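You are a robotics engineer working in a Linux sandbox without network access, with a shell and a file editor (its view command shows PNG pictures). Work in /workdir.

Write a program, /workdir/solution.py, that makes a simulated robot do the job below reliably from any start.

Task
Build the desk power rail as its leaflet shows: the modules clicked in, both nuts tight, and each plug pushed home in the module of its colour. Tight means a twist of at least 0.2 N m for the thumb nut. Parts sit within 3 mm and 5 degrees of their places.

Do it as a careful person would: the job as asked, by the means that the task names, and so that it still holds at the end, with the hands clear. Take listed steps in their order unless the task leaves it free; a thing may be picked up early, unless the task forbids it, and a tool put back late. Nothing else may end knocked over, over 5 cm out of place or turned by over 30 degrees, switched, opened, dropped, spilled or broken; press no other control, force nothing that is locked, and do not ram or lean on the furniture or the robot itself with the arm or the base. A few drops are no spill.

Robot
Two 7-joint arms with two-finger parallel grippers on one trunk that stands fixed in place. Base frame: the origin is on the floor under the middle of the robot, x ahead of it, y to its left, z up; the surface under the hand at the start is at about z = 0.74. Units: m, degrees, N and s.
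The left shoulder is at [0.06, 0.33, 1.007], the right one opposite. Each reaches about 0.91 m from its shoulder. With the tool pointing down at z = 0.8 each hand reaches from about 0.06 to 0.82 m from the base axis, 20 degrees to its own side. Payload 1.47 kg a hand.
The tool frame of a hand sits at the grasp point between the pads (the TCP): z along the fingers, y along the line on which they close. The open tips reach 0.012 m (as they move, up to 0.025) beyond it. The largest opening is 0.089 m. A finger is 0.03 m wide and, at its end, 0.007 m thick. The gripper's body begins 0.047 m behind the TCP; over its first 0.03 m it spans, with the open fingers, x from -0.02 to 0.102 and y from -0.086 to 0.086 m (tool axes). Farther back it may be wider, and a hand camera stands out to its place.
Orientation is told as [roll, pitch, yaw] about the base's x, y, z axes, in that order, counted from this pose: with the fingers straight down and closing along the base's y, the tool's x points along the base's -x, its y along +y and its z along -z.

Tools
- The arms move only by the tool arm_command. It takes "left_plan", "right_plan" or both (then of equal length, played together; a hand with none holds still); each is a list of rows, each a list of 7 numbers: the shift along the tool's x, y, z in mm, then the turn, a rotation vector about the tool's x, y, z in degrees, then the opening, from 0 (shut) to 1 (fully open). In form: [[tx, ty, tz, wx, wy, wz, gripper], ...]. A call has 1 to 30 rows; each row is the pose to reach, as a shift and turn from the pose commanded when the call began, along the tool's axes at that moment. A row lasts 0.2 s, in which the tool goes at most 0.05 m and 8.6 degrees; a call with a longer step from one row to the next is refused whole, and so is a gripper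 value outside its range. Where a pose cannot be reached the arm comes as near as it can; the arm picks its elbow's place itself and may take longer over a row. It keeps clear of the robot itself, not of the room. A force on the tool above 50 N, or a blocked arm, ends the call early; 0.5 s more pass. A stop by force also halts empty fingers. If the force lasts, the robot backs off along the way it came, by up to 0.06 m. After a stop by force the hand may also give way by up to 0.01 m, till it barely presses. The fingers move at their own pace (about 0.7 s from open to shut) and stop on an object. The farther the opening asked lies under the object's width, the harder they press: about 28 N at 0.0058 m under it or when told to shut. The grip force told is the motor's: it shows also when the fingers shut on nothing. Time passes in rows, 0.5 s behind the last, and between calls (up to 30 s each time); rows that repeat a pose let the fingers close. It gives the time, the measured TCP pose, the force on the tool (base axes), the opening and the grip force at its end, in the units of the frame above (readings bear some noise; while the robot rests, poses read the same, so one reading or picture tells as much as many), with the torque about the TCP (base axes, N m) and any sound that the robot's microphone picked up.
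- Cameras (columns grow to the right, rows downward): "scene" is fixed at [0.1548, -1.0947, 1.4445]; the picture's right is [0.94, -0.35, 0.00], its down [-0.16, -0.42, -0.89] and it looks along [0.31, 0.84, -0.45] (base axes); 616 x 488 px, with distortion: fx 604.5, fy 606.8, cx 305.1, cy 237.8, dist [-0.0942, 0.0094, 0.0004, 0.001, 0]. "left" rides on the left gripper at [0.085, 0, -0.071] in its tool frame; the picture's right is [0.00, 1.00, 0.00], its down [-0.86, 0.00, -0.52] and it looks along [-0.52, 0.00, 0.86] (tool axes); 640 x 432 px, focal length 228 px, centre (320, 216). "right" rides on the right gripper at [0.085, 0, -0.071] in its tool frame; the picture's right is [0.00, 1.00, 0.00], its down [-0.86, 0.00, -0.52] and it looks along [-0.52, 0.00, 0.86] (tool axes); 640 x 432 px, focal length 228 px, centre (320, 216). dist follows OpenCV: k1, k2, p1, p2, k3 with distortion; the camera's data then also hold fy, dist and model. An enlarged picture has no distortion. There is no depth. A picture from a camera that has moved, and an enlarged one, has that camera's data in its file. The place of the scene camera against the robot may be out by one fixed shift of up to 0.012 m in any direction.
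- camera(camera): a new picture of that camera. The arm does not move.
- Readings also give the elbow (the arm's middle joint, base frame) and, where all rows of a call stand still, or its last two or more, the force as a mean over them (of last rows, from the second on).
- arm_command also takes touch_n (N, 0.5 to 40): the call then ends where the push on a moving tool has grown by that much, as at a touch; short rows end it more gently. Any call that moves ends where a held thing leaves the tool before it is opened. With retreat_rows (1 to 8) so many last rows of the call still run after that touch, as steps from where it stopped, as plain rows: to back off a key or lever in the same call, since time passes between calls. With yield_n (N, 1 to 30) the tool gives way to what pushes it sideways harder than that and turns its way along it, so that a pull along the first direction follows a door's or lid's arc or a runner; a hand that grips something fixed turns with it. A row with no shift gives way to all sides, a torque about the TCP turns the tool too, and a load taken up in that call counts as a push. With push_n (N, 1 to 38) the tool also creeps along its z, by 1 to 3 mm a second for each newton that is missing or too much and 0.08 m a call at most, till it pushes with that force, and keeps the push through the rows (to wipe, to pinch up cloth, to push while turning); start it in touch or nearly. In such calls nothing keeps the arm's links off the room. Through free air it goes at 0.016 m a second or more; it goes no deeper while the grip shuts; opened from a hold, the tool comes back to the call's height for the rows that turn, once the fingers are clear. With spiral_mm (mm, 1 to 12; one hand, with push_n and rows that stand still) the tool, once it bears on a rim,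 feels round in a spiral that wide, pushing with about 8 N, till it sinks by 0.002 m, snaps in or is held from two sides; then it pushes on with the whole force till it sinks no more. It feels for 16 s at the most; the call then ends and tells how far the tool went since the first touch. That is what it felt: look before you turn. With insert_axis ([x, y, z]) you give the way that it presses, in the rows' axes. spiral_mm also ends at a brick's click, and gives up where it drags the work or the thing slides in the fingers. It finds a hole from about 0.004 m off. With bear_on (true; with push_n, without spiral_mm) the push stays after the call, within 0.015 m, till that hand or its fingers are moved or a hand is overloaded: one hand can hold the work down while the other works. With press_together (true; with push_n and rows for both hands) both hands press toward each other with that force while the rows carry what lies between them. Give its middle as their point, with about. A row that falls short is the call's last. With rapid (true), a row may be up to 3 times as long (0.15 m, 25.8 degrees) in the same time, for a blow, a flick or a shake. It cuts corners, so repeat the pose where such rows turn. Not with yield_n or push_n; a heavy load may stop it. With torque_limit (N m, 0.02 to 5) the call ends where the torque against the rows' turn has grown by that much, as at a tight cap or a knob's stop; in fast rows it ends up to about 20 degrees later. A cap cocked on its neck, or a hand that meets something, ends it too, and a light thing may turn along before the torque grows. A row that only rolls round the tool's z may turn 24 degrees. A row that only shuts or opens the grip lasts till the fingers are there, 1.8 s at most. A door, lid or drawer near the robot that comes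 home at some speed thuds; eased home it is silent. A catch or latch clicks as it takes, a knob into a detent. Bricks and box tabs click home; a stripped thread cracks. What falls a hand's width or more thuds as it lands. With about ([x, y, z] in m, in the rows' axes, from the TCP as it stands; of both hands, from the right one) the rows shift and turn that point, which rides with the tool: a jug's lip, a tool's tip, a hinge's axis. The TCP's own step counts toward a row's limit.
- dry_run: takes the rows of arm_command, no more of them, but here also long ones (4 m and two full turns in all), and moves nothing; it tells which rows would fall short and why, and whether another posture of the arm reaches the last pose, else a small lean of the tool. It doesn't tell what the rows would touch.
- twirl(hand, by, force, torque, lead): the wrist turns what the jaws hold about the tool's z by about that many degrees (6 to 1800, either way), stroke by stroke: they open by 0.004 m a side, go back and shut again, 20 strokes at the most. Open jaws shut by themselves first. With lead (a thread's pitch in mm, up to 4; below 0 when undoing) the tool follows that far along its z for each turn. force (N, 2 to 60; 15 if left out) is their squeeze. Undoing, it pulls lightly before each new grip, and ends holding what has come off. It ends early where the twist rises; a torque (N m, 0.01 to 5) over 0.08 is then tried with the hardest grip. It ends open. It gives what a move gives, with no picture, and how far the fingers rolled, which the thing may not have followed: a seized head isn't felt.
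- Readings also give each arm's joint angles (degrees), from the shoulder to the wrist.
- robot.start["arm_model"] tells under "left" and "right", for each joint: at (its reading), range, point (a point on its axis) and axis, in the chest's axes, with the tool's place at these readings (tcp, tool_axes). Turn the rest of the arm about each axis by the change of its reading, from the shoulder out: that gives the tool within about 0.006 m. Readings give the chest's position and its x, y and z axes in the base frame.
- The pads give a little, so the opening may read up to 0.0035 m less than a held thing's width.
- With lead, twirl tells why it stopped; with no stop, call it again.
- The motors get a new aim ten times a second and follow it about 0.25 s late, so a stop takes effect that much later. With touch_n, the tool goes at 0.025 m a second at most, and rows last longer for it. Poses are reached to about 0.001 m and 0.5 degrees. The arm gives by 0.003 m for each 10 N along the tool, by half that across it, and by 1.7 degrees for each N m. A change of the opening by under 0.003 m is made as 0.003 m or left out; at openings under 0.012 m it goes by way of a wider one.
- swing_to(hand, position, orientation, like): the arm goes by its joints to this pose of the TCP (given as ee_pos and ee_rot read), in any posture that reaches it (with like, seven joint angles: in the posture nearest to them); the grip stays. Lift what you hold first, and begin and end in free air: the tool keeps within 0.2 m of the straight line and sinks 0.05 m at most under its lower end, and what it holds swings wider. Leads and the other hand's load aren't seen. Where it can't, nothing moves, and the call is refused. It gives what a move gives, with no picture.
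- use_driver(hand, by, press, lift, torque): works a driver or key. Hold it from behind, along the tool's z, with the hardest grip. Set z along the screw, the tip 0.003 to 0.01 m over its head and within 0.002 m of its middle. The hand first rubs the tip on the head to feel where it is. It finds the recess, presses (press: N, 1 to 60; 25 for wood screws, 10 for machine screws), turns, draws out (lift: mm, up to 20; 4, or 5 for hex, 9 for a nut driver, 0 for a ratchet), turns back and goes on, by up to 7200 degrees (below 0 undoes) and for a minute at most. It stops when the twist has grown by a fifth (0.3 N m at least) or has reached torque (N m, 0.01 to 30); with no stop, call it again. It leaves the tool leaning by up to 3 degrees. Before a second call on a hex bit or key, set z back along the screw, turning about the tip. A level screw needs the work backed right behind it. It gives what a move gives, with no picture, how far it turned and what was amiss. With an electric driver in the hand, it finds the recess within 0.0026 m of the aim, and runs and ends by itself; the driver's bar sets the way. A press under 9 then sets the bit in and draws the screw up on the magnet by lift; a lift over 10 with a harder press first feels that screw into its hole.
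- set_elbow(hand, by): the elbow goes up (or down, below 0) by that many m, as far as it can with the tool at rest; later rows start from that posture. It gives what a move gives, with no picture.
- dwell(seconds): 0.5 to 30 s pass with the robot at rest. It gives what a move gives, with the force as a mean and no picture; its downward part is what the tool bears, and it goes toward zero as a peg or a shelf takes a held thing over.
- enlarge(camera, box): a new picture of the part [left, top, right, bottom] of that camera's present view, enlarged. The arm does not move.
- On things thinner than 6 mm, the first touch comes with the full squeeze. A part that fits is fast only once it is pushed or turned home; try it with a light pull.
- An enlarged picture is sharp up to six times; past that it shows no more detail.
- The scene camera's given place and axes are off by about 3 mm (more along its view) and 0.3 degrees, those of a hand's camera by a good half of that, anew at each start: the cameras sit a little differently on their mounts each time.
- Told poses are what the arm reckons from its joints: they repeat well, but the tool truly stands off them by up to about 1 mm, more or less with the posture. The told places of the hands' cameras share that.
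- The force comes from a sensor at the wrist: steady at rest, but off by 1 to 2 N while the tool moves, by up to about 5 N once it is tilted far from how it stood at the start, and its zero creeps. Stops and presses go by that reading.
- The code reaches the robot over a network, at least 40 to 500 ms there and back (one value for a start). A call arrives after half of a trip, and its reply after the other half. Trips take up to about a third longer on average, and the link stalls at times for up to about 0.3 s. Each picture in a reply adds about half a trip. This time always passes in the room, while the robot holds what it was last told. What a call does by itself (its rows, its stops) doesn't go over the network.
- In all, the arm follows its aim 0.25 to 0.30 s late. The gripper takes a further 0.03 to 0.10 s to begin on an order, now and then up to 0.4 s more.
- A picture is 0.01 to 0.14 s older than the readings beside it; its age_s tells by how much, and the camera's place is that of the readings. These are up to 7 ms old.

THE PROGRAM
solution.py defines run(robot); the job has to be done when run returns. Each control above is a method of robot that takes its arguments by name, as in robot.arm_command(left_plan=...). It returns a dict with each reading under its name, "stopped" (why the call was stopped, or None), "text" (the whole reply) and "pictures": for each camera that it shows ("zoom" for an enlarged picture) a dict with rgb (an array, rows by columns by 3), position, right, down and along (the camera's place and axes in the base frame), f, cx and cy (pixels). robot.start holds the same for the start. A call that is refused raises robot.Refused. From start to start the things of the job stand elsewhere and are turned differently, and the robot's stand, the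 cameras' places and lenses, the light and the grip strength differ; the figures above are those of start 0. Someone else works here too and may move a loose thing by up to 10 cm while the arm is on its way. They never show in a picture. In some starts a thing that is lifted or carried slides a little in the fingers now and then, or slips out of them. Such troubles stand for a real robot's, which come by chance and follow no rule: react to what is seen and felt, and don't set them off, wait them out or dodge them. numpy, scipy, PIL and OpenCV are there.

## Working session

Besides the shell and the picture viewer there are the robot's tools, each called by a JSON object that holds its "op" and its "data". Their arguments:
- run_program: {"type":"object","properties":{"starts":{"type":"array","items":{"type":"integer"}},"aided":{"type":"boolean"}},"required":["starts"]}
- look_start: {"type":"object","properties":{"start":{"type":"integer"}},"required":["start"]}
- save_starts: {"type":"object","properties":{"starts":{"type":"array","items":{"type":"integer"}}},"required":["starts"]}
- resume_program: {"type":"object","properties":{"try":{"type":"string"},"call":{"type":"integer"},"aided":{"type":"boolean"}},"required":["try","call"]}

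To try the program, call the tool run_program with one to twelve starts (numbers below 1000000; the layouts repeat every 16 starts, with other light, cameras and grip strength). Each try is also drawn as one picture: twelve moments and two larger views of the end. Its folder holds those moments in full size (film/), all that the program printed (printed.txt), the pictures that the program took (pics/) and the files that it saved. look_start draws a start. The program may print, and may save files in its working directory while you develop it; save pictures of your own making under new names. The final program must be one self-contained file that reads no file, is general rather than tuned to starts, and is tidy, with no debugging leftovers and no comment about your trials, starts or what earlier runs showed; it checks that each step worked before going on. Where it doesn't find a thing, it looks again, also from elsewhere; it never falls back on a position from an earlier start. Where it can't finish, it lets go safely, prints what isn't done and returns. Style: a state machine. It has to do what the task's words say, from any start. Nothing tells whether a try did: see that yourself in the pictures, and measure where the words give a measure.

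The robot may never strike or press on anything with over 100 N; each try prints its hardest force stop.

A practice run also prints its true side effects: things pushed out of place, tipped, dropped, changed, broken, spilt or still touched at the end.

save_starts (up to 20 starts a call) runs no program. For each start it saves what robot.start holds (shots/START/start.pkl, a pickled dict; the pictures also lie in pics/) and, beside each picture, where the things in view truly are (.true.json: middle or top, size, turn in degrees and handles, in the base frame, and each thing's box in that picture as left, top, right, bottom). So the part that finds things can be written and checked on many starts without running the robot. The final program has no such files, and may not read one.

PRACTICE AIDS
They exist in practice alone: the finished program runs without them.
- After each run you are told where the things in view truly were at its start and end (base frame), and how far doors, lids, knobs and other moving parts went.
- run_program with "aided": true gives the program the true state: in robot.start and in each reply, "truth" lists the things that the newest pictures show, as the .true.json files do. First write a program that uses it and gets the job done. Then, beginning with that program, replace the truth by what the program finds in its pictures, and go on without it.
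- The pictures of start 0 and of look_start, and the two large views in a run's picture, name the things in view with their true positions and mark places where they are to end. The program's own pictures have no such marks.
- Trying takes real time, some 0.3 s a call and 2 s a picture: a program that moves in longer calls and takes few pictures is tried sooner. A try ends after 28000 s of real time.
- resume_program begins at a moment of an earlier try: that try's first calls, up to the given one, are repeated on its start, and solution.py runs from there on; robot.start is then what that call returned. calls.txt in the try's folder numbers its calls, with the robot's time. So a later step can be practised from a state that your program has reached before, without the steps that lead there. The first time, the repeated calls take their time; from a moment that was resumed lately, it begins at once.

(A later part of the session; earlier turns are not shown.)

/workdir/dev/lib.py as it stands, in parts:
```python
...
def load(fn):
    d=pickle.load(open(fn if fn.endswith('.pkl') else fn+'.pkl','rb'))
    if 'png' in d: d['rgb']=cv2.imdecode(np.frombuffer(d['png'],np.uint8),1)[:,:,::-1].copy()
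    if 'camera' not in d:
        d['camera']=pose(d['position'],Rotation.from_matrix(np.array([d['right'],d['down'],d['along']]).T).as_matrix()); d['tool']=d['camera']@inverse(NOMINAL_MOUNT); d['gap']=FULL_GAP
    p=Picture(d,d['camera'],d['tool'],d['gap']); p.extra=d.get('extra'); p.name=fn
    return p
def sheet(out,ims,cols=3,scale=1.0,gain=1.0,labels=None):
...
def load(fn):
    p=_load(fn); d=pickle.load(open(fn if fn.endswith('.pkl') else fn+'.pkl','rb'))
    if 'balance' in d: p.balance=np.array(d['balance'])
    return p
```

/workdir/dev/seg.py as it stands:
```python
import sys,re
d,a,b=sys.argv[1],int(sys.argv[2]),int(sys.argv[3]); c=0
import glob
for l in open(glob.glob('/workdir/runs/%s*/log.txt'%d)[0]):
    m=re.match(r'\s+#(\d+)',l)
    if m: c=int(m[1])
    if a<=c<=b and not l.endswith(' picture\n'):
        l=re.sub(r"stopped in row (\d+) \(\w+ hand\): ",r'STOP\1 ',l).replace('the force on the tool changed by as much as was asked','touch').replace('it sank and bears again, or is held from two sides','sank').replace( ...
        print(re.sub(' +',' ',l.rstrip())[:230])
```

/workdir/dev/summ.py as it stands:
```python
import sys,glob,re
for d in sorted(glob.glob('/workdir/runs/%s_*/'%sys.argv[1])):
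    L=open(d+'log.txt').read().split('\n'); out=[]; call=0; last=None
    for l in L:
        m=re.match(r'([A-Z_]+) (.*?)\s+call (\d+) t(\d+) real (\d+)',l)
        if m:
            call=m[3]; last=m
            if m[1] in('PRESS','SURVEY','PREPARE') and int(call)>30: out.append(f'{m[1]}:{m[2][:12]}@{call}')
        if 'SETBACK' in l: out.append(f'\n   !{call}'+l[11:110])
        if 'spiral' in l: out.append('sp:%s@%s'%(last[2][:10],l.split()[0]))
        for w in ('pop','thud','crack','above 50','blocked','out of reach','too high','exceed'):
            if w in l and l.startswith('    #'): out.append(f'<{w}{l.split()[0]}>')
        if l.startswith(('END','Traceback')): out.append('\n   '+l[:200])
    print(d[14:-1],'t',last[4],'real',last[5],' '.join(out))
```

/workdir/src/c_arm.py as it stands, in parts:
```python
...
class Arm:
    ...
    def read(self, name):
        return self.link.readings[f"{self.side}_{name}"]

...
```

```bash
cd /workdir && cat src/g_sight.py
```

```text
# ------------------------------------------------------------ finding things

BOARD_TINT = np.array([0.21, 0.29])
WAYS = 8
FACES_UP = [np.eye(3), turn(X, 180), turn(Y, 90), turn(X, 90)]
LYING, STANDING = (20, 20, 0.7, 0.5, 0.5, 40), (2, 2, 0.5, 0.7, 0.7, 2)


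def ramp(value, low, high):
    return np.clip((value - low) / (high - low), 0, 1)


def tones(rgb, balance):
    """Log brightness and the two log channel ratios."""
    log = np.log(np.asarray(rgb, np.float32) + 2)
    return log.mean(axis=-1), log[..., :2] - log[..., 1:] - balance


def likeness(colour, tint):
    """How well tints agree with a colour's hue; white, grey and black are all neutral."""
    strength = np.linalg.norm(tint, axis=-1)
    if colour not in COLOURS:
        return 1 - ramp(strength, *((0.07, 0.17) if colour == "white" else (0.12, 0.24)))
    hue, full = COLOURS[colour]
    off = (np.degrees(np.arctan2(tint[..., 1], tint[..., 0])) - hue + 180) % 360 - 180
    warm = 40 < hue < 100
    return (1 - ramp(np.abs(off), *((9, 17) if warm else (20, 35)))) * ramp(strength / full, *((0.5, 0.7) if warm else (0.25, 0.5)))


def sample(picture, points):
    """The colours at those of the points that the picture shows."""
    pixels = np.round(picture.project(points)).astype(int)
    pixels = pixels[((pixels >= 0) & (pixels < picture.size)).all(axis=1)]
    return picture.field.level(0)[0][pixels[:, 1], pixels[:, 0]]


def covered(picture, things):
    """A mask of the pixels on these (shape, pose) pairs."""
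    mask = np.zeros(picture.size[::-1], np.uint8)
    for shape, T in things:
        for solid in shape.solids:
            outline = np.clip(picture.project(apply(T, corners(solid))), -5000, 5000).astype(np.int32)
            cv2.fillConvexPoly(mask, cv2.convexHull(outline), 255)
    return mask


class Plan:
    """A picture redrawn on a level grid round a centre; rows run along the base's x."""

    def __init__(self, picture, centre, half, cell, hidden=()):
        self.picture, self.centre, self.cell = picture, np.asarray(centre), cell
        self.half = np.round(np.broadcast_to(half, 2) / cell).astype(int)
        steps = np.meshgrid(*(np.arange(-n, n + 1) * cell for n in self.half), 0.0, indexing="ij")
        self.points = self.centre + np.stack(steps, axis=-1)[:, :, 0]
        self.pixels = picture.project(self.points).astype(np.float32)
        pixel = np.linalg.norm(picture.eye - self.centre) / picture.f
        smooth = cv2.GaussianBlur(picture.rgb.astype(np.float32), (0, 0), float(np.clip(0.45 * cell / pixel, 0.5, 4)))
        self.image = cv2.remap(smooth, self.pixels, None, cv2.INTER_LINEAR, borderMode=cv2.BORDER_REPLICATE)
        self.seen = self.clear_of([(picture.fingers, picture.tool), *hidden])
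        self.shade, self.tint = tones(self.image, picture.balance)

    def contrast(self):
        """Log brightness against the wider surroundings."""
        shade = np.clip(self.shade * 40, 0, 255).astype(np.uint8)
        return (shade - cv2.medianBlur(shade, 51).astype(np.float32)) / 40

    def clear_of(self, things):
        free = cv2.remap(255 - covered(self.picture, things), self.pixels, None, cv2.INTER_NEAREST)
        return cv2.erode(free, np.ones((3, 3), np.uint8)) > 0

    def cells(self, points):
        eye = self.picture.eye
        flat = (points - eye)[:, :2] * ((self.centre[2] - eye[2]) / (points[:, 2:] - eye[2]))
        return (eye[:2] + flat - self.centre[:2]) / self.cell + self.half

    def edge_layers(self):
        """For each direction of an edge, how strongly one passes near each cell."""
        gx, gy = (cv2.Sobel(self.image, cv2.CV_32F, *order, scale=1 / 8) for order in ((0, 1), (1, 0)))
        xx, xy, yy = (gx * gx).sum(axis=2), (gx * gy).sum(axis=2), (gy * gy).sum(axis=2)
        slope, way = np.sqrt(np.hypot(xx - yy, 2 * xy)), np.arctan2(2 * xy, xx - yy)
        grain = np.median(slope[self.seen]) if self.seen.any() else 1.0
        clear = np.maximum(slope - 1.5 * grain, 0) * self.seen
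        strength = clear / (clear + 2 + 2 * grain)
        layers = [strength * (0.5 - 0.5 * np.cos(way - 2 * np.pi * k / WAYS)) ** 5 for k in range(WAYS)]
        layers = np.array([cv2.GaussianBlur(layer.astype(np.float32), (0, 0), 1.0) for layer in layers])
        return layers - 0.7 * layers.mean(axis=0)


def match(shape, poses, plans, reach, colour=None):
    """Slide each pose level by up to `reach`; gives (score, pose) pairs, the best first."""
    cell = plans[0].cell
    n = np.round(np.broadcast_to(reach, 2) / cell).astype(int)
    windows = []
    for plan in plans:
        paint = likeness(colour, plan.tint) * plan.seen if colour else 0 * plan.shade
        layers = np.concatenate([plan.edge_layers(), [cv2.blur(paint.astype(np.float32), (3, 3))]])
        windows.append(np.lib.stride_tricks.sliding_window_view(layers, 2 * n + 1, axis=(1, 2)))
    inner = shape.middle + 0.6 * (corners(shape.bounds) - shape.middle)
    found = []
    for T in poses:
        total, back = 0, inverse(T)
        for plan, window in zip(plans, windows):
            lines = shape.sketch(apply(back, plan.picture.eye))
            at, ahead, inside = (plan.cells(apply(T, p)) for p in (lines[:, :3], lines[:, :3] + lines[:, 3:] * cell, inner))
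            run = ahead - at
            way = np.round(np.arctan2(run[:, 1], run[:, 0]) / np.pi * WAYS).astype(int) % WAYS
            weight = np.minimum(np.hypot(*run.T), 1)
            weight = np.concatenate([weight / weight.sum(), np.full(8, 0.3 / 8)]).astype(np.float32)
            i, j = np.clip(np.round(np.vstack([at, inside])).astype(int) - n, 0, np.array(window.shape[1:3]) - 1).T
            total = total + np.tensordot(weight, window[np.append(way, [WAYS] * 8), i, j], 1)
        best = np.unravel_index(np.argmax(total), total.shape)
        found.append((float(total[best]) / len(plans), shifted(T, [*((best - n) * cell), 0])))
    return sorted(found, key=first, reverse=True)


def spread(count):
    """Directions spread evenly over the sphere."""
    z, round_ = 1 - (2 * np.arange(count) + 1) / count, np.arange(count) * np.pi * (3 - 5 ** 0.5)
    return np.column_stack([np.sqrt(1 - z * z) * np.cos(round_), np.sqrt(1 - z * z) * np.sin(round_), z])


def attitudes(part, flat):
    """Rotations in which a part may lie: on a face, or in any way at all."""
    if part.kind == "nut":
        return FACES_UP[:2] + [turn(Z, yaw) @ FACES_UP[2] for yaw in range(0, 360, 15)] if flat else \
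            [align(Z, axis) for axis in spread(200)]
    if flat:
        return [turn(Z, yaw) @ R for k, R in enumerate(FACES_UP) for yaw in range(0, 180 if k < 2 else 360, 10)]
    return [align(Z, axis) @ turn(Z, spin) for axis in spread(220) if axis[2] > 0 for spin in range(0, 180, 14)]


def lookalikes(part, T):
    """The poses in which the part fills about the same space."""
    size = part.shape.bounds[1] - part.shape.bounds[0]
    turns = [np.eye(3), turn(X, 180)]
    if part.kind != "nut" and abs(size[0] - size[1]) < 3 * MM:
        turns += [R @ turn(Z, 90) for R in turns]
    return [T @ pose(part.shape.middle - R @ part.shape.middle, R) for R in turns]


def distinct(found, part, count):
    """The best poses that differ from one another."""
    kept = []
    for _, T in found:
        axes = [2] if part.kind == "nut" else [0, 1, 2]
        if not any(np.abs((T[:3, axes] * K[:3, axes]).sum(axis=0)).min() > 0.96
                   and np.linalg.norm(apply(T, part.shape.middle) - apply(K, part.shape.middle)) < 7 * MM for K in kept):
            kept.append(T)
            if len(kept) == count:
                break
    return kept


def painted(part, T, pictures, screens=no_screens):
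    """How well the colour where the part should show agrees with its own (0 to 1)."""
    shape, shares, shades = part.shape, [], []
    core = max(shape.solids, key=lambda solid: np.prod(solid[1] - solid[0]))
    steps = np.vstack([scale * spread(40) for scale in (0.45, 0.8)])
    inner = apply(T, core.mean(axis=0) + steps * (core[1] - core[0]) / 2)
    around = apply(T, shape.middle) + np.vstack([ring(0, 0, 0, 2 * shape.radius / MM + d, 40)[:, :3] for d in (30, 50)])
    for picture in pictures:
        inside, outside = sample(picture, inner[unscreened(picture, inner, screens)]), sample(picture, around)
        if len(inside) > 20:
            shade, tint = tones(inside, picture.balance)
            share = likeness(part.colour, tint)
            if part.shape is SWITCH:
                shade, share = np.percentile(shade, 30), np.maximum(share, likeness("red", tint) * (share.mean() > 0.2))
            shares.append(share.mean())
            if len(outside) > 8:
                shades.append(np.median(shade) - np.median(tones(outside, 0)[0]))
    shade = np.mean(shades) if shades else None
    bright = 1.0 if shade is None else {"white": ramp(shade, -0.15, 0.1), "black": 1 - ramp(shade, -0.35, -0.1),
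                                        "grey": 1 - ramp(shade, 0.15, 0.35)}.get(part.colour, 1.0)
    return float(np.mean(shares) * bright) if shares else 0.0


def outlined(shape, T, pictures, screens):
    """The share of the shape's outline across which the colour changes."""
    changes = []
    for picture in pictures:
        points = apply(T, shape.hull)
        loop = points[cv2.convexHull(picture.project(points).astype(np.float32), returnPoints=False)[:, 0]]
        way = np.append(0, np.cumsum(np.linalg.norm(np.roll(loop, -1, axis=0) - loop, axis=1)))
        marks = np.linspace(0, way[-1], 60, endpoint=False)
        loop = np.column_stack([np.interp(marks, way, np.append(values, values[0])) for values in loop.T])
        toward = unit(picture.eye - loop)
        across = unit(np.cross(np.roll(loop, 1, axis=0) - np.roll(loop, -1, axis=0), toward))
        sides = [loop + (side * 2.5 * across + 3 * toward) * MM for side in (-1, 1)]
        keep = unscreened(picture, sides[0], screens) & unscreened(picture, sides[1], screens)
        a, b = (np.log(sample(picture, side[keep]) + 4) for side in sides)
        changes += list(ramp(np.linalg.norm(a - b, axis=1), 0.07, 0.2))
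    return sum(changes) / (len(changes) + 2)


def lying_flat(shape, T, levels):
    """The nearest pose in which the shape lies on one of its faces on one of the levels."""
    R = T[:3, :3]
    ups = [R[:, 2], unit(Z - R[2, 2] * R[:, 2] + 1e-9)] if shape is NUT else R.T
    up = max(ups, key=lambda axis: abs(axis[2]))
    R, middle = align(up * np.sign(up[2]), Z) @ R, apply(T, shape.middle)
    return min((shape.resting(R, middle, level) for level in levels),
               key=lambda flat: abs(apply(flat, shape.middle)[2] - middle[2]))


def settle(part, T, pictures, levels, screens):
    """Fit a part freely and as lying flat, which wins unless it fits worse; gives (score, pose)."""
    shape = part.shape
    flat, flat_score = fit(shape, lying_flat(shape, T, levels), pictures, WIDE[2:] + FINE, LYING, screens)
    T, score = fit(shape, T, pictures, WIDE[2:] + FINE, screens=screens)
    score, T = max((flat_score, flat), (0.9 * score, T), key=first)
    score *= ramp(painted(part, T, pictures, screens), *((0.5, 0.92) if part.colour == "white" else (0.1, 0.7)))
    score *= 0.3 + 0.7 * ramp(outlined(shape, T, pictures, screens), 0.55, 0.88)
    return float(score * ramp(shape.lowest(T) - min(levels), -9 * MM, -4 * MM)), T


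def likeliest(shape, found, pictures):
    """Of (score, pose) pairs the best, with a bonus for explaining more edges."""
    def merit(pair):
        return pair[0] * sum(len(shape.edges(apply(inverse(pair[1]), p.eye))) for p in pictures) ** 0.25
    return max(found, key=merit)


def recognise(part, pictures, place, levels, screens=no_screens, reach=18 * MM, good=0.55):
    """Search round a place for the part, resting on one of the levels; gives (score, pose)."""
    shape = part.shape
    centre = [*place[:2], np.mean(levels) + 12 * MM]
    plans = [Plan(picture, centre, shape.radius + reach + 35 * MM, 1.3 * MM) for picture in pictures]
    found = []
    for flat in (True, False):
        poses = [shape.resting(R, place, level) for R in attitudes(part, flat) for level in levels]
        rough = [fit(shape, T, pictures, WIDE, screens=screens)[::-1]
                 for T in distinct(match(shape, poses, plans, reach, part.colour), part, 5 if flat else 10)]
        for T in distinct(sorted(rough, key=first, reverse=True), part, 2):
            found.append(likeliest(shape, [settle(part, V, pictures, levels, screens) for V in lookalikes(part, T)], pictures))
        if max(found, key=first)[0] > good:
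            break
    return likeliest(shape, found, pictures)


def tidy(part, T):
    """Of the poses that look alike, the one that is most nearly upright."""
    if part.kind == "block" and T[2, 2] < 0:
        return lookalikes(part, T)[1]
    if part.kind == "nut" and abs(T[2, 2]) < 0.999:
        level = unit(np.cross(Z, T[:3, 2]))
        return pose(T[:3, 3], np.column_stack([level, np.cross(T[:3, 2], level), T[:3, 2]]))
    return T


def held_pose(part, hold, picture):
    """Fit a part between the fingers, where it may have slid or turned; gives (score, pose)."""
    shape, axes = part.shape, picture.tool[:3, :3]
    along = 0.01 if part.kind == "fascia" else 1.0

    def fingers(_):
        return [(picture.fingers, picture.tool, -0.3 * MM)]

    expected = picture.tool @ inverse(hold)
    T, score = fit(shape, expected, [picture], NEAR, (along, 0.4, 1, 0.5, 1.5, 0.5), fingers, axes)
    found = [(1.15 * score, T)]
    for shift, spin in itertools.product((0, 5, 10), (0, -12, 12)):
        start = picture.tool @ pose(shift * MM * Z, turn(Y, spin * min(1.0, 0.03 / shape.radius))) @ inverse(hold)
        T, _ = fit(shape, start, [picture], WIDE, (6 * along, 0.4, 6, 0.5, 12, 0.5), fingers, axes)
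        found.append(fit(shape, T, [picture], FINE, (2 * along, 0.2, 2, 0.3, 3, 0.3), fingers, axes)[::-1])
    return max(found, key=first)


def top_face(part, T, picture, x, y):
    """The brightness over a patch (mm) of a module's top, scaled to the patch's median."""
    steps = np.meshgrid(np.arange(*x, 0.25), np.arange(*y, 0.25)[::-1], MODULE_HEIGHT)
    pixels = picture.project(apply(T, np.stack(steps, axis=-1)[:, :, 0] * MM)).astype(np.float32)
    patch = cv2.remap(picture.field.level(0)[0], pixels, None, cv2.INTER_LINEAR).mean(axis=2)
    return patch / (np.median(patch) + 1) - 1


def label_evidence(part, T, picture):
    """How much the module's label looks as it should in this pose."""
    if part.label == "end":
        return float(np.abs(top_face(part, T, picture, (-7, 7), (-16.5, -11.5))).mean())
    word = np.zeros((60, 120), np.uint8)
    cv2.putText(word, "UPS", (5, 45), cv2.FONT_HERSHEY_SIMPLEX, 1.5, 255, 6)
    x, y, width, height = cv2.boundingRect(word)
    word = cv2.resize(word[y:y + height, x:x + width].astype(np.float32), (54, 22), interpolation=cv2.INTER_AREA)
    patch = top_face(part, T, picture, (-9, 9), (-4.5, 4.5))
    return float(cv2.matchTemplate(patch, cv2.GaussianBlur(word, (0, 0), 1.0), cv2.TM_CCOEFF_NORMED).max())


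def right_way_round(part, T, pictures):
    """Of the two poses half a turn apart, the one that has the label right; None if it is not seen."""
    facing = [p for p in pictures if angle(T[:3, 2], p.eye - T[:3, 3]) < 55]
    if not facing:
        return None
    return max((T, T @ HALF_TURN), key=lambda way: sum(label_evidence(part, way, p) for p in facing))
```

```bash
cd /workdir && python3 dev/summ.py 012; python3 dev/seg.py 012_start37 325 400
```

```text
012_start32 t 3124 real 4731 
   !42 PICK switch module the switch module has moved sp:second whi@#161 sp:second whi@#166 sp:blank modu@#247 SURVEY:blank module@265 
   !288 PICK blank module the fingers missed the blank module SURVEY:blank module@305 SURVEY:blank module@331 sp:blank modu@#368 sp:usb module@#438 sp:network mo@#556 sp:network mo@#561 
   !579 PICK network module the network module has moved sp:network mo@#602 SURVEY:network modu@620 SURVEY:network modu@647 SURVEY:network modu@673 SURVEY:network modu@699 SURVEY:network modu@725 SURVEY:network modu@751 SURVEY:network modu@777 SURVEY:network modu@803 sp:network mo@#859 PRESS:network modu@877 PRESS:network modu@894 sp:video modu@#995 sp:first end @#1049 PRESS:network test@1308 PRESS:network test@1322 sp:video stic@#1356 
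   END could not take the part: the network module has moved []
012_start33 t 2554 real 4402 sp:switch mod@#57 sp:switch mod@#62 sp:first whit@#96 sp:red socket@#157 sp:blank modu@#226 sp:blank modu@#259 PRESS:blank module@277 sp:usb module@#309 sp:phone modu@#381 sp:network mo@#416 sp:network mo@#421 sp:audio modu@#475 sp:audio modu@#480 sp:video modu@#532 sp:video modu@#537 sp:first end @#569 sp:first end @#595 
   !591 INSERT first end block stopped in row 5 (left hand): the force on the tool passed its limit at 55  sp:second thu@#751 sp:red charge@#801 sp:usb stick@#837 PRESS:network test@882 PRESS:network test@895 sp:video stic@#929 
   END could not put the part in: stopped in row 5 (left hand): the force on the tool passed its limit at 55 N (the readings are from after the stop); the commanded pose is now the measured one []
012_start34 t 2170 real 3426 sp:switch mod@#57 sp:switch mod@#62 sp:first whit@#96 sp:first whit@#101 sp:first whit@#106 sp:second whi@#140 sp:red socket@#173 sp:phone modu@#321 sp:network mo@#374 sp:network mo@#379 sp:network mo@#384 
   !444 ALIGN audio module there is no way to the pose sp:audio modu@#471 sp:video modu@#522 sp:first end @#579 sp:red charge@#791 sp:usb stick@#826 
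   !854 ALIGN network tester there is no way to the pose 
   !872 ALIGN network tester there is no way to the pose 
   END could not line the part up over its seat: there is no way to the pose []
012_start37 t 4011 real 6947 
   !21 SURVEY  there is no way to the pose SURVEY:@32 
   !32 SURVEY  there is no way to the pose SURVEY:@34 
   !34 SURVEY  there is no way to the pose SURVEY:@36 
   !36 SURVEY  there is no way to the pose SURVEY:@38 sp:switch mod@#74 PRESS:switch modul@88 sp:first whit@#138 sp:first whit@#143 
   !167 ALIGN second white socket module the part slipped from the fingers SURVEY:second white@174 
   !174 SURVEY second white socket module there is no way to the pose SURVEY:second white@185 
   !185 SURVEY second white socket module there is no way to the pose SURVEY:second white@187 
   !187 SURVEY second white socket module there is no way to the pose SURVEY:second white@189 sp:second whi@#246 sp:second whi@#251 sp:red socket@#304 sp:blank modu@#338 PRESS:blank module@356 PRESS:blank module@373 PRESS:blank module@390 SURVEY:blank module@407 
   !407 SURVEY blank module there is no way to the pose 
   !418 CHOOSE blank module the blank module is not to be seen SURVEY:blank module@418 
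   !418 SURVEY blank module there is no way to the pose SURVEY:blank module@420 
   !420 SURVEY blank module there is no way to the pose SURVEY:blank module@422 sp:blank modu@#459 <out of reach#496> 
   !495 PICK usb module a pose was out of reach <out of reach#497> 
   !496 RECOVER usb module a pose was out of reach <out of reach#498> 
   !497 RECOVER usb module a pose was out of reach <out of reach#499> 
   !498 RECOVER usb module a pose was out of reach sp:phone modu@#568 SURVEY:phone module@586 
   !586 SURVEY phone module there is no way to the pose 
   !597 CHOOSE phone module the phone module is not to be seen SURVEY:phone module@597 sp:phone modu@#634 SURVEY:phone module@652 
   !652 SURVEY phone module there is no way to the pose 
   !663 CHOOSE phone module the phone module is not to be seen SURVEY:phone module@663 sp:phone modu@#699 PRESS:phone module@713 PRESS:phone module@726 sp:network mo@#771 PRESS:network modu@785 PRESS:network modu@793 sp:video modu@#887 PRESS:video module@905 PRESS:video module@922 PRESS:video module@939 sp:video modu@#971 PRESS:video module@989 PRESS:video module@1006 PRESS:video module@1023 sp:video modu@#1055 sp:video modu@#1060 PRESS:video module@1078 PRESS:video module@1095 PRESS:video module@1112 
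   !1129 PICK video module the video module has moved PRESS:video module@1141 PRESS:video module@1158 PRESS:video module@1175 sp:video modu@#1207 PRESS:video module@1253 PRESS:video module@1270 sp:first end @#1308 sp:second end@#1338 sp:second end@#1364 sp:second end@#1390 
   !1386 INSERT second end block stopped in row 4 (right hand): the force on the tool passed its limit at 5 
   !1398 LOCATE second end block the second end block is not where it was seen SURVEY:second end b@1404 
   !1404 SURVEY second end block there is no way to the pose SURVEY:second end b@1415 sp:second end@#1454 sp:second end@#1479 sp:fascia@#1515 sp:red charge@#1649 sp:video stic@#1740 
   END could not look over the bench for the loose parts: there is no way to the pose []
 fit pick 0.68 moved [ 0.6 -0.5 0.1] 0.2 deg
 #326 t753 r arm4 [ 511.4 -203.9 820.5] [0.0,0.0,-89.5] F [0.4,0.3,0.6] gap 58.9
 #327 t755 r arm6 {T: 5} [ 511.1 -204.1 795.3] [0.0,0.1,-89.5] F [0.6,-0.1,0.7] gap 58.9
 #328 t756 r arm1 [ 511.1 -203.9 795.4] [0.0,0.1,-89.5] F [0.8,0.3,1.0] gap 44.8
 #329 t758 r arm5 [ 511.1 -203.9 817.2] [0.0,0.0,-89.5] F [0.4,0.5,0.4] gap 44.8
ALIGN blank module call 329 t758 real 1121
 #330 t764 r arm24 [529.3 71.9 848. ] [0.0,0.0,-90.0] F [-0.2,-0.1,0.7] gap 44.8
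 held_pose 0.81 shift(tool) [0.1 0. 0.2] r[-0. -0.3 0. ]
 sight_rail 0.58 off [ 0.1 -0.3 0.4] r[-0. 0. 0.2]
 #332 t766 r arm3 [529.5 71.1 837.8] [0.3,0.5,-89.5] F [-0.1,-0.1,0.5] gap 44.8
 held_pose 0.84 shift(tool) [-0. 0. 0.1] r[-0. -0.2 0. ]
 sight_rail 0.64 off [ 0.2 -1.2 0.7] r[0. 0. 0.2]
 #334 t767 r arm2 [529.2 70.6 833.2] [0.3,0.5,-89.6] F [0.2,0.6,1.3] gap 44.8
INSERT blank module call 334 t767 real 1138
 height_over_seat 32.0
 #335 t770 r arm8 {T: 5} [529.3 70.8 806.4] [0.3,0.5,-89.5] F [1.1,1.2,-0.3] gap 44.8 ['STOP8 touch']
 height_over_seat 5.2
 #336 t772 r arm5 {P: 7} [529.4 70.8 806.3] [0.3,0.5,-89.5] F [-2.9,-2.4,7.4] gap 44.8
 height_over_seat 5.1
 #337 t773 r arm1 [529.4 70.8 806.3] [0.3,0.5,-89.5] F [-0.7,-0.5,2.9] gap 44.8
 #338 t790 r arm5 {P: 10,S: 2.5} [528.4 69. 802.5] [0.9,0.7,-90.2] F [3.0,-2.5,10.2] gap 44.8 ['the right went: [-0.001,-0.0019,-0.0037]']
 #339 t792 r arm2 [528.5 69. 802.4] [0.8,0.8,-90.1] F [1.7,-2.8,14.7] gap 44.8
 height_over_seat 1.2
 #340 t793 r arm1 {T: 5} [528.5 69.9 801.6] [1.1,0.9,-90.1] F [0.5,-3.3,17.3] gap 44.8
 height_over_seat 0.4
 height_over_seat 0.4
 #341 t794 r arm5 {P: 8} [528.3 69.9 801.3] [1.1,1.2,-90.2] F [5.1,2.4,8.0] gap 44.8
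 #342 t796 r arm5 {P: 15} [528.4 70.1 801.3] [1.1,1.0,-90.1] F [0.0,-1.4,14.3] gap 44.8
 #343 t798 r arm5 {P: 22} [528.4 71. 800.4] [1.2,1.2,-90.0] F [-1.5,-3.2,21.3] gap 45.1
 #344 t800 r arm5 {P: 28} [528.4 71. 799.5] [1.2,1.6,-89.9] F [-3.9,-4.2,26.7] gap 45.1
 #345 t802 r arm5 {P: 33} [528.6 71. 799.2] [1.2,1.5,-89.9] F [-3.4,-2.8,32.2] gap 45.1
 #346 t804 r arm5 {P: 38} [528.7 71.1 799. ] [1.2,1.5,-89.9] F [-3.3,-4.2,37.8] gap 45.1
 #347 t806 r arm5 {P: 38} [528.7 71.1 799. ] [1.2,1.5,-89.9] F [-2.1,-2.8,38.5] gap 45.1
 #348 t808 r arm4 [528.7 71.2 799.1] [1.1,1.1,-90.0] F [2.0,-2.7,15.7] gap 44.8
 #349 t809 r arm1 [528.7 70.8 799.1] [1.0,1.0,-90.0] F [0.4,0.1,0.9] gap 53.1
 #350 t811 r arm6 [522.8 70.8 833. ] [0.6,0.5,-90.1] F [0.3,0.2,0.6] gap 53.1
 #351 t813 r arm3 [529.4 71.1 843.7] [0.1,0.7,-89.6] F [0.2,0.3,0.4] gap 53.1
VERIFY blank module call 351 t813 real 1280
 #352 t817 r arm19 [ 359.9 -419.7 1001.6] [0.3,-0.1,179.9] F [0.1,0.7,0.6] gap 53.1
 #353 t821 l arm13 [464.7 160.8 885.5] [-0.1,14.9,179.9] F [0.4,0.0,-0.3] gap 89.0
 #355 t824 l arm9 [464.4 0.8 885.4] [-0.1,14.9,179.9] F [0.3,0.0,-0.3] gap 89.0
 sight_rail 0.56 off [-0.4 -0.5 -0.7] r[ 0. -0. -0.2]
 offset_from_seat [ 0.2 -0. 2.1] r[-0.7 0.1 -0.5]
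PRESS blank module call 356 t824 real 1290
 #357 t827 l arm8 [528.9 80.9 831.5] [-0.3,0.0,180.0] F [0.5,0.0,-0.4] gap 0.0
 #358 t829 l arm5 {T: 4} [529.1 80.6 816.5] [-0.2,0.0,180.0] F [0.4,-0.2,0.6] gap 0.0 ['STOP5 touch']
 #359 t831 l arm5 {P: 8} [529.4 80.3 816.5] [-0.1,0.0,179.9] F [-3.2,1.3,8.3] gap 0.0
 #360 t833 l arm5 {P: 15} [529.4 80.4 816.4] [0.1,0.0,180.0] F [-4.7,1.2,15.3] gap 0.0
 #361 t834 l arm5 {P: 22} [529.5 80.4 816.3] [0.3,0.1,180.0] F [-6.1,1.8,22.4] gap 0.0
 #362 t836 l arm5 {P: 28} [529.5 80.4 816.3] [0.3,0.2,-180.0] F [-6.1,2.6,27.5] gap 0.0
 #363 t838 l arm5 {P: 33} [529.6 80.5 816.2] [0.6,0.4,-179.9] F [-5.9,1.7,33.5] gap 0.0
 #364 t840 l arm5 {P: 38} [529.6 80.5 816.2] [0.7,0.4,-179.9] F [-6.0,1.7,36.7] gap 0.0
 #365 t842 l arm5 {P: 38} [529.6 80.5 816.2] [0.7,0.6,-179.9] F [-4.1,2.0,37.6] gap 0.0
 #366 t844 l arm4 [529.8 80.5 816.3] [-0.1,-0.1,-180.0] F [-4.0,1.5,10.2] gap 0.0
 #367 t846 l arm6 [529.5 80.1 855.4] [-0.2,0.0,179.9] F [0.4,0.1,-0.2] gap 0.0
 #368 t847 l arm2 [529.3 80.4 861.7] [-0.2,0.0,179.9] F [0.2,0.1,-0.2] gap 0.0
VERIFY blank module call 368 t847 real 1342
 #369 t849 l arm8 [465.7 1.6 886.2] [0.2,14.8,-179.9] F [0.3,-0.1,-0.2] gap 0.0
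 #370 t851 l arm1 [465.9 1.5 886.3] [0.2,14.7,-179.9] F [0.4,0.0,-0.1] gap 89.0
 #372 t854 l arm9 [465. 161.3 886. ] [0.0,15.1,180.0] F [0.4,-0.1,-0.2] gap 89.0
 sight_rail 0.57 off [ 0.4 -0.8 -0.9] r[-0. -0. -0.1]
 offset_from_seat [ 0.3 -0.2 2.2] r[-1.5 -0. -0.3]
PRESS blank module call 373 t854 real 1349
 #374 t857 l arm8 [530.1 81.3 832.1] [0.1,0.0,-179.8] F [0.5,0.1,-0.4] gap 0.0
 #375 t859 l arm5 {T: 4} [529.9 80.5 816.5] [0.1,0.0,-179.8] F [0.4,-0.2,0.7] gap 0.0 ['STOP5 touch']
 #376 t861 l arm5 {P: 8} [530.1 80.4 816.4] [0.2,0.0,-179.8] F [-3.0,1.3,8.3] gap 0.0
 #377 t863 l arm5 {P: 15} [530.2 80.5 816.3] [0.4,0.0,-179.8] F [-4.8,1.6,15.2] gap 0.0
 #378 t865 l arm5 {P: 22} [530.2 80.5 816.2] [0.6,0.1,-179.7] F [-6.7,1.9,22.4] gap 0.0
 #379 t867 l arm5 {P: 28} [530.3 80.5 816.2] [0.8,0.3,-179.7] F [-6.0,2.4,28.3] gap 0.0
 #380 t869 l arm5 {P: 33} [530.3 80.6 816.1] [0.9,0.4,-179.7] F [-6.8,2.4,33.3] gap 0.0
 #381 t870 l arm5 {P: 38} [530.4 80.6 816.1] [1.1,0.5,-179.7] F [-5.5,1.6,37.4] gap 0.0
 #382 t872 l arm5 {P: 38} [530.4 80.6 816.1] [1.2,0.6,-179.7] F [-3.1,1.7,38.3] gap 0.0
 #383 t874 l arm4 [530.8 80.3 816.2] [0.4,-0.1,-179.7] F [-5.3,1.8,12.7] gap 0.0
 #384 t876 l arm6 [530.9 80.3 856.4] [0.2,0.1,-179.8] F [0.9,-0.1,-0.2] gap 0.0
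 #385 t877 l arm2 [529.8 81.3 860. ] [0.1,0.0,-179.8] F [0.6,0.0,-0.3] gap 0.0
VERIFY blank module call 385 t877 real 1397
 #386 t880 l arm8 [465.5 1.3 885.5] [-0.3,15.0,179.8] F [0.5,0.2,-0.2] gap 0.0
 #387 t881 l arm1 [465.5 1.2 885.5] [-0.3,15.0,179.8] F [0.3,0.0,-0.3] gap 89.0
 #389 t885 l arm9 [465.1 161.4 885.5] [-0.3,15.0,179.7] F [0.3,0.0,-0.1] gap 89.0
 sight_rail 0.45 off [ 0.2 -1. -0.5] r[-0. 0. -0.8]
 offset_from_seat [ 0.3 -1.7 2.4] r[-1.3 0. 0.7]
PRESS blank module call 390 t885 real 1404
 #391 t888 l arm8 [528.3 80.8 832.2] [0.0,0.1,180.0] F [0.5,0.3,-0.3] gap 0.0
 #392 t890 l arm5 {T: 4} [528.3 80.7 816.4] [0.1,0.1,180.0] F [0.6,0.0,-0.3] gap 0.0 ['STOP5 touch']
 #393 t892 l arm5 {P: 8} [528.6 80.4 816.3] [0.2,0.0,180.0] F [-3.0,1.5,8.2] gap 0.0
 #394 t894 l arm5 {P: 15} [528.7 80.4 816.2] [0.4,0.1,180.0] F [-4.9,2.7,15.0] gap 0.0
 #395 t895 l arm5 {P: 22} [528.7 80.4 816.2] [0.5,0.2,-180.0] F [-6.6,3.2,21.9] gap 0.0
 #396 t897 l arm5 {P: 28} [528.7 80.5 816.1] [0.8,0.3,-180.0] F [-6.2,2.9,28.1] gap 0.0
 #397 t899 l arm5 {P: 33} [528.7 80.5 816. ] [0.9,0.4,-179.9] F [-6.3,3.9,33.1] gap 0.0
 #398 t901 l arm5 {P: 38} [528.6 80.6 816. ] [1.1,0.6,-179.9] F [-5.5,3.4,39.3] gap 0.0
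 #399 t903 l arm5 {P: 38} [528.6 80.6 816. ] [1.2,0.7,-179.9] F [-3.2,2.2,38.0] gap 0.0
 #400 t904 l arm4 [528.7 80.3 816.3] [0.2,0.0,-180.0] F [-5.0,3.1,11.9] gap 0.0
```

```bash
cd /workdir && cat dev/lib.py; ls runs/012_start37 | head -30; ls runs/012_start37 | wc -l; export OMP_NUM_THREADS=1; python3 - <<'E'
import pickle,glob
d=pickle.load(open('runs/012_start37/p0354.pkl','rb'))
for t in d['extra']: print(t)
E
```

```text
import pickle,time,glob,sys,os
for f in sorted(glob.glob('/workdir/src/[a-i]_*.py')): exec(compile(open(f).read(),f,'exec'))
np.set_printoptions(precision=4,suppress=True,linewidth=200)
def load(fn):
    d=pickle.load(open(fn if fn.endswith('.pkl') else fn+'.pkl','rb'))
    if 'png' in d: d['rgb']=cv2.imdecode(np.frombuffer(d['png'],np.uint8),1)[:,:,::-1].copy()
    if 'camera' not in d:
        d['camera']=pose(d['position'],Rotation.from_matrix(np.array([d['right'],d['down'],d['along']]).T).as_matrix()); d['tool']=d['camera']@inverse(NOMINAL_MOUNT); d['gap']=FULL_GAP
    p=Picture(d,d['camera'],d['tool'],d['gap']); p.extra=d.get('extra'); p.name=fn
    return p
def sheet(out,ims,cols=3,scale=1.0,gain=1.0,labels=None):
    o=[]
    for i,im in enumerate(ims):
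        im=np.clip(im[:,:,::-1]*gain,0,255).astype('uint8')
        if scale!=1: im=cv2.resize(im,None,fx=scale,fy=scale,interpolation=cv2.INTER_AREA if scale<1 else cv2.INTER_CUBIC)
        im=np.ascontiguousarray(im)
        if labels: cv2.putText(im,str(labels[i]),(4,14),0,0.45,(0,255,255),1)
        o.append(im)
    H=max(i.shape[0] for i in o);W=max(i.shape[1] for i in o)
    o=[cv2.copyMakeBorder(i,0,H-i.shape[0],0,W-i.shape[1],0) for i in o]
    while len(o)%cols: o.append(np.zeros_like(o[0]))
    cv2.imwrite('/workdir/view/'+out+'.png',np.vstack([np.hstack(o[i:i+cols]) for i in range(0,len(o),cols)]))
def overlay(pic,items,up=1,gain=1.0,screens=no_screens):
    im=np.clip(pic.rgb*gain,0,255).astype('uint8')
    if up!=1: im=cv2.resize(im,None,fx=up,fy=up,interpolation=cv2.INTER_CUBIC)
    for shape,T in items:
        l=visible_edges(shape,T,pic,screens)
        if not len(l): continue
        m,s,w,ln=measure(l,T,pic,0.6*MM)
        for uv,mm,ss in zip(pic.project(apply(T,l[:,:3])),m,s):
            ok=ss*np.exp(-(mm/0.36/MM)**2)
            cv2.circle(im,tuple(np.round(((uv+0.5)*up-0.5)*16).astype(int)),20,(0,255,255) if ok>0.3 else (255,0,255),-1,cv2.LINE_AA,4)
    return im
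def all_lines(shape,eye):
    h=shape.hides; shape.hides=lambda e,p,g=0: np.zeros(len(p),bool)
    l=shape.edges(eye); shape.hides=h
    return l
def bundle(make,par,free,inst,reaches=(1.2,0.8,0.6,0.5,0.5,0.4,0.4),screens=no_screens,verbose=True,psig=3.0):
    """inst: list of dict(pics,T,leeway,prior)"""
    par=dict(par); par0=dict(par)
    for reach in np.array(reaches)*MM:
        sh=make(**par); pert=[make(**{**par,k:par[k]+1e-4}) for k in free]
        H=np.eye(len(free))/psig**2; g=np.array([par0[k]-par[k] for k in free])/psig**2; back=[]; sc=[]
        for I in inst:
            T=I['T']; Js=[];Ms=[];Ws=[];F=[]
            for p in I['pics']:
                eye=apply(inverse(T),p.eye); L=all_lines(sh,eye)
                P=apply(T,L[:,:3]); uv=p.project(P)
                keep=~sh.hides(eye,L[:,:3])&((uv>4)&(uv<p.size-5)).all(1)
                for s,S,m in screens(p): keep&=~s.hides(apply(inverse(S),p.eye),apply(inverse(S),P),m)
                if keep.sum()<3: continue
                miss,st,ways,ln=measure(L[keep],T,p,reach)
                D=[]
                for q in pert:
                    L2=all_lines(q,eye)
                    D.append((((L2[keep,:3]-L[keep,:3])@T[:3,:3].T)*ways).sum(1)/1e-4 if len(L2)==len(L) else np.zeros(keep.sum()))
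                lev=(L[keep,:3]-sh.middle)@T[:3,:3].T
                Js.append(np.column_stack([ways,np.cross(lev,ways)]+D)); Ms.append(miss); Ws.append(ln*st/(1+(miss/(0.5*reach))**2)**2/(1.5*reach)**2)
                F.append((st*np.exp(-(miss/0.36/MM)**2)@ln/ln.sum()))
            J=np.vstack(Js);M=np.concatenate(Ms);W=np.concatenate(Ws); I['score']=np.mean(F)
            A=(J.T*W)@J; b=(J.T*W)@M
            lw=np.array(I.get('leeway',[20]*3+[40]*3))*np.repeat([MM,np.pi/180],3); S=I.get('prior',T)
            drift=np.concatenate([apply(S,sh.middle)-apply(T,sh.middle),np.radians(rotvec(S[:3,:3]@T[:3,:3].T))])
            A[:6,:6]+=np.diag(1/lw**2); b[:6]+=drift/lw**2
            Ai=np.linalg.inv(A[:6,:6]); H+=A[6:,6:]-A[6:,:6]@Ai@A[:6,6:]; g+=b[6:]-A[6:,:6]@Ai@b[:6]; back.append((Ai,A[:6,6:],b[:6]))
        d=np.linalg.solve(H,g)
        for k,x in zip(free,d): par[k]+=x
        for I,(Ai,B,b) in zip(inst,back):
            step=Ai@(b-B@d); T=I['T']; R=Rotation.from_rotvec(step[3:]).as_matrix()@T[:3,:3]
            I['T']=pose(apply(T,sh.middle)+step[:3]-R@sh.middle,R)
    if verbose: print({k:(round(float(par[k]),2),round(float(s),2)) for k,s in zip(free,np.sqrt(np.diag(np.linalg.inv(H))))},'score %.2f'%np.mean([I['score'] for I in inst]))
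    return par
RUNS=sorted(glob.glob('/workdir/runs/00[67]_*/'))
def finger_marks(px=15,pz=11,bx=16.3,bt=6.4,cz=10.6,py=0,g=44.4):
    m=[]
    for s in (-1,1):
        P=lambda x,y,z: np.array([x,s*(g+y),z])*MM
        m+=[stroke(P(bx,bt,-2),P(bx,bt,8),0.5*MM),stroke(P(15.3,2.8,cz),P(15.3,5.4,cz),0.15*MM),
            stroke(P(-11,py,pz),P(11,py,pz),1.0*MM),stroke(P(-px,py,-8),P(-px,py,7),0.8*MM)]
    return Shape([box(1,1,(-60,-59))],marks=m,bare=True)
_mounts={}
def mount_of(d,h):
    if (d,h) not in _mounts:
        pics=[load(d+f'fing_{h}_{k}') for k in 'ab']
        for p in pics: p.camera=NOMINAL_MOUNT
        T,s=max((fit(finger_marks(),pose(NOMINAL_MOUNT[:3,2]*k*MM),pics,WIDE+FINE,leeway=[5,5,5,.15,.15,.15]) for k in (-3,0,3)),key=lambda x:x[1])
        _mounts[d,h]=(inverse(T)@NOMINAL_MOUNT,T,s,pics)
    return _mounts[d,h]
def cload(f):
    p=load(f); h='left' if 'left' in os.path.basename(f) else 'right'
    p.camera=p.tool@mount_of(os.path.dirname(f)+'/',h)[0]; p.hand=h
    return p
def truth_of(d):
    return pickle.load(open(d+'truth.pkl','rb'))
def rail_truth(d):
    c=[t for t in truth_of(d) if t['name']=='red charger'][0]['centre']
    return pose([c[0]-0.18,c[1]-0.3,0.758],turn(Z,-90))
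def ortho(p,T,xr,yr,z,res=0.25,grid=10):
    xs=np.arange(xr[0],xr[1],res); ys=np.arange(yr[1],yr[0],-res)
    G=np.stack(list(np.meshgrid(xs,ys))+[np.full((len(ys),len(xs)),z)],-1)*MM
    im=cv2.remap(p.rgb,p.project(apply(T,G)).astype(np.float32),None,cv2.INTER_CUBIC)
    if grid:
        for x in range(int(np.ceil(xr[0]/grid))*grid,int(xr[1]),grid):
            u=int(round((x-xr[0])/res)); cv2.line(im,(u,0),(u,8),(0,255,255)); cv2.putText(im,str(x),(u-10,20),0,0.35,(0,255,255))
        for y in range(int(np.ceil(yr[0]/grid))*grid,int(yr[1]),grid):
            v=int(round((yr[1]-y)/res)); cv2.line(im,(0,v),(8,v),(0,255,255)); cv2.putText(im,str(y),(10,v+4),0,0.35,(0,255,255))
    return im
def tri(obs):
    A=np.zeros((3,3));b=np.zeros(3)
    for p,uv in obs:
        r=unit(p.rays(np.array(uv,float))); P=np.eye(3)-np.outer(r,r); A+=P; b+=P@p.eye
    x=np.linalg.solve(A,b)
    return x,[np.round(p.project(x)-uv,1) for p,uv in obs]
def board_points():
    g=lambda xr,yr: [[x,y,0] for x in np.arange(*xr,8) for y in np.arange(*yr,8)]
    return np.array(g((-380,380),(-70,-42))+g((-380,380),(42,64))+g((-100,380),(130,235))+g((-380,-215),(-42,140))+g((215,380),(-42,140)))*MM
_bal={}
def bload(f):
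    p=cload(f); d=os.path.dirname(f)+'/'
    if (d,p.hand) not in _bal:
        c=np.vstack([sample(cload(g),apply(rail_truth(d),board_points())) for g in glob.glob(d+f'survey_{p.hand}*')])
        _bal[d,p.hand]=np.median(tones(c,0)[1],0)-BOARD_TINT
    p.balance=_bal[d,p.hand]
    return p
def part_named(n):
    return [p for p in leaflet_parts() if p.name.endswith(n)][0]
def levels_at(T,place):
    l=apply(inverse(T),place)[:2]; out=np.max(np.maximum(BOARD.bounds[0,:2]-l,l-BOARD.bounds[1,:2]))
    return [0.758+z*MM for z,ok in ((TABLE,out>-0.035),(0,out<0.02)) if ok]
_load=load
def load(fn):
    p=_load(fn); d=pickle.load(open(fn if fn.endswith('.pkl') else fn+'.pkl','rb'))
    if 'balance' in d: p.balance=np.array(d['balance'])
    return p
calls.txt
film
film.png
log.txt
p0004.pkl
p0005.pkl
p0009.pkl
p0010.pkl
p0012.pkl
p0014.pkl
p0016.pkl
p0019.pkl
p0021.pkl
p0023.pkl
p0025.pkl
p0027.pkl
p0029.pkl
p0040.pkl
p0042.pkl
p0044.pkl
p0046.pkl
p0049.pkl
p0051.pkl
p0053.pkl
p0055.pkl
p0057.pkl
p0059.pkl
p0061.pkl
p0067.pkl
p0069.pkl
733
{'name': 'end block', 'centre': [0.725, -0.024, 0.769], 'size': [0.034, 0.045, 0.022], 'yaw': -3.0, 'tilt': 0, 'foot_top_z': [0.758, 0.78]}
{'name': 'end block', 'centre': [0.699, 0.086, 0.769], 'size': [0.034, 0.045, 0.022], 'yaw': 159.0, 'tilt': 0, 'foot_top_z': [0.758, 0.78]}
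{'name': 'rail fascia', 'centre': [0.625, 0.115, 0.763], 'size': [0.4, 0.052, 0.011], 'yaw': -90.0, 'tilt': 0, 'foot_top_z': [0.758, 0.769]}
{'name': 'switch module', 'centre': [0.53, 0.253, 0.779], 'size': [0.045, 0.045, 0.032], 'yaw': -90.0, 'tilt': 1, 'foot_top_z': [0.763, 0.796]}
{'name': 'white socket module', 'centre': [0.53, 0.161, 0.778], 'size': [0.045, 0.045, 0.028], 'yaw': -90.0, 'tilt': 1, 'foot_top_z': [0.763, 0.792]}
{'name': 'white socket module', 'centre': [0.53, 0.207, 0.777], 'size': [0.045, 0.045, 0.028], 'yaw': -89.0, 'tilt': 1, 'foot_top_z': [0.763, 0.792]}
{'name': 'red socket module', 'centre': [0.53, 0.115, 0.778], 'size': [0.045, 0.045, 0.028], 'yaw': -90.0, 'tilt': 2, 'foot_top_z': [0.763, 0.792]}
{'name': 'blank module', 'centre': [0.53, 0.079, 0.778], 'size': [0.022, 0.045, 0.028], 'yaw': -91.0, 'tilt': 7, 'foot_top_z': [0.763, 0.793]}
{'name': 'usb module', 'centre': [0.701, -0.293, 0.761], 'size': [0.022, 0.045, 0.028], 'yaw': -90.0, 'tilt': 73, 'foot_top_z': [0.739, 0.783]}
{'name': 'phone module', 'centre': [0.585, -0.228, 0.769], 'size': [0.022, 0.045, 0.028], 'yaw': -147.0, 'tilt': 90, 'foot_top_z': [0.758, 0.78]}
{'name': 'network module', 'centre': [0.431, -0.17, 0.759], 'size': [0.022, 0.045, 0.028], 'yaw': -175.0, 'tilt': 90, 'foot_top_z': [0.74, 0.779]}
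{'name': 'audio module', 'centre': [0.652, -0.147, 0.769], 'size': [0.022, 0.045, 0.028], 'yaw': -147.0, 'tilt': 90, 'foot_top_z': [0.758, 0.78]}
{'name': 'video module', 'centre': [0.505, -0.156, 0.769], 'size': [0.022, 0.045, 0.028], 'yaw': 108.0, 'tilt': 90, 'foot_top_z': [0.758, 0.78]}
{'name': 'thumb nut', 'centre': [0.739, -0.167, 0.765], 'size': [0.026, 0.025, 0.015], 'yaw': 8.0, 'tilt': 0, 'foot_top_z': [0.758, 0.773]}
{'name': 'thumb nut', 'centre': [0.734, -0.215, 0.765], 'size': [0.026, 0.025, 0.015], 'yaw': 24.0, 'tilt': 0, 'foot_top_z': [0.758, 0.773]}
{'name': 'red charger', 'centre': [0.71, 0.415, 0.787], 'size': [0.024, 0.036, 0.05], 'yaw': -90.0, 'tilt': 0, 'foot_top_z': [0.762, 0.812]}
```

```bash
cd /workdir && export OMP_NUM_THREADS=1; cat > dev/show.py <<'E'
exec(open('/workdir/dev/lib.py').read())
d=glob.glob('/workdir/runs/%s*/'%sys.argv[1])[0]
ns=[int(a) for a in sys.argv[2:] if a.isdigit()]
names=[a for a in sys.argv[2:] if not a.isdigit()]
fs=sorted(glob.glob(d+'p*.pkl'))
pics=[]
for n in ns:
    f=min(fs,key=lambda f:abs(int(f[-8:-4])-n)); p=load(f); pics.append(p)
    for t in p.extra or []:
        if any(a in t['name'] for a in names): print(f[-9:-4],t)
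sheet('show',[p.rgb for p in pics],cols=min(len(pics),2 if len(pics)<=4 else 3),scale=1.0 if len(pics)<=4 else 0.7,labels=[p.name[-9:-4] for p in pics])
E
python3 dev/show.py 012_start37 333 354 356 371 blank
```

```text
p0333 {'name': 'blank module', 'centre': [0.53, 0.08, 0.814], 'size': [0.022, 0.045, 0.028], 'yaw': -90.0, 'tilt': 0, 'foot_top_z': [0.8, 0.828]}
p0354 {'name': 'blank module', 'centre': [0.53, 0.079, 0.778], 'size': [0.022, 0.045, 0.028], 'yaw': -91.0, 'tilt': 7, 'foot_top_z': [0.763, 0.793]}
p0356 {'name': 'blank module', 'centre': [0.53, 0.079, 0.778], 'size': [0.022, 0.045, 0.028], 'yaw': -91.0, 'tilt': 7, 'foot_top_z': [0.763, 0.793]}
p0371 {'name': 'blank module', 'centre': [0.531, 0.079, 0.778], 'size': [0.022, 0.045, 0.028], 'yaw': -91.0, 'tilt': 7, 'foot_top_z': [0.763, 0.793]}
```

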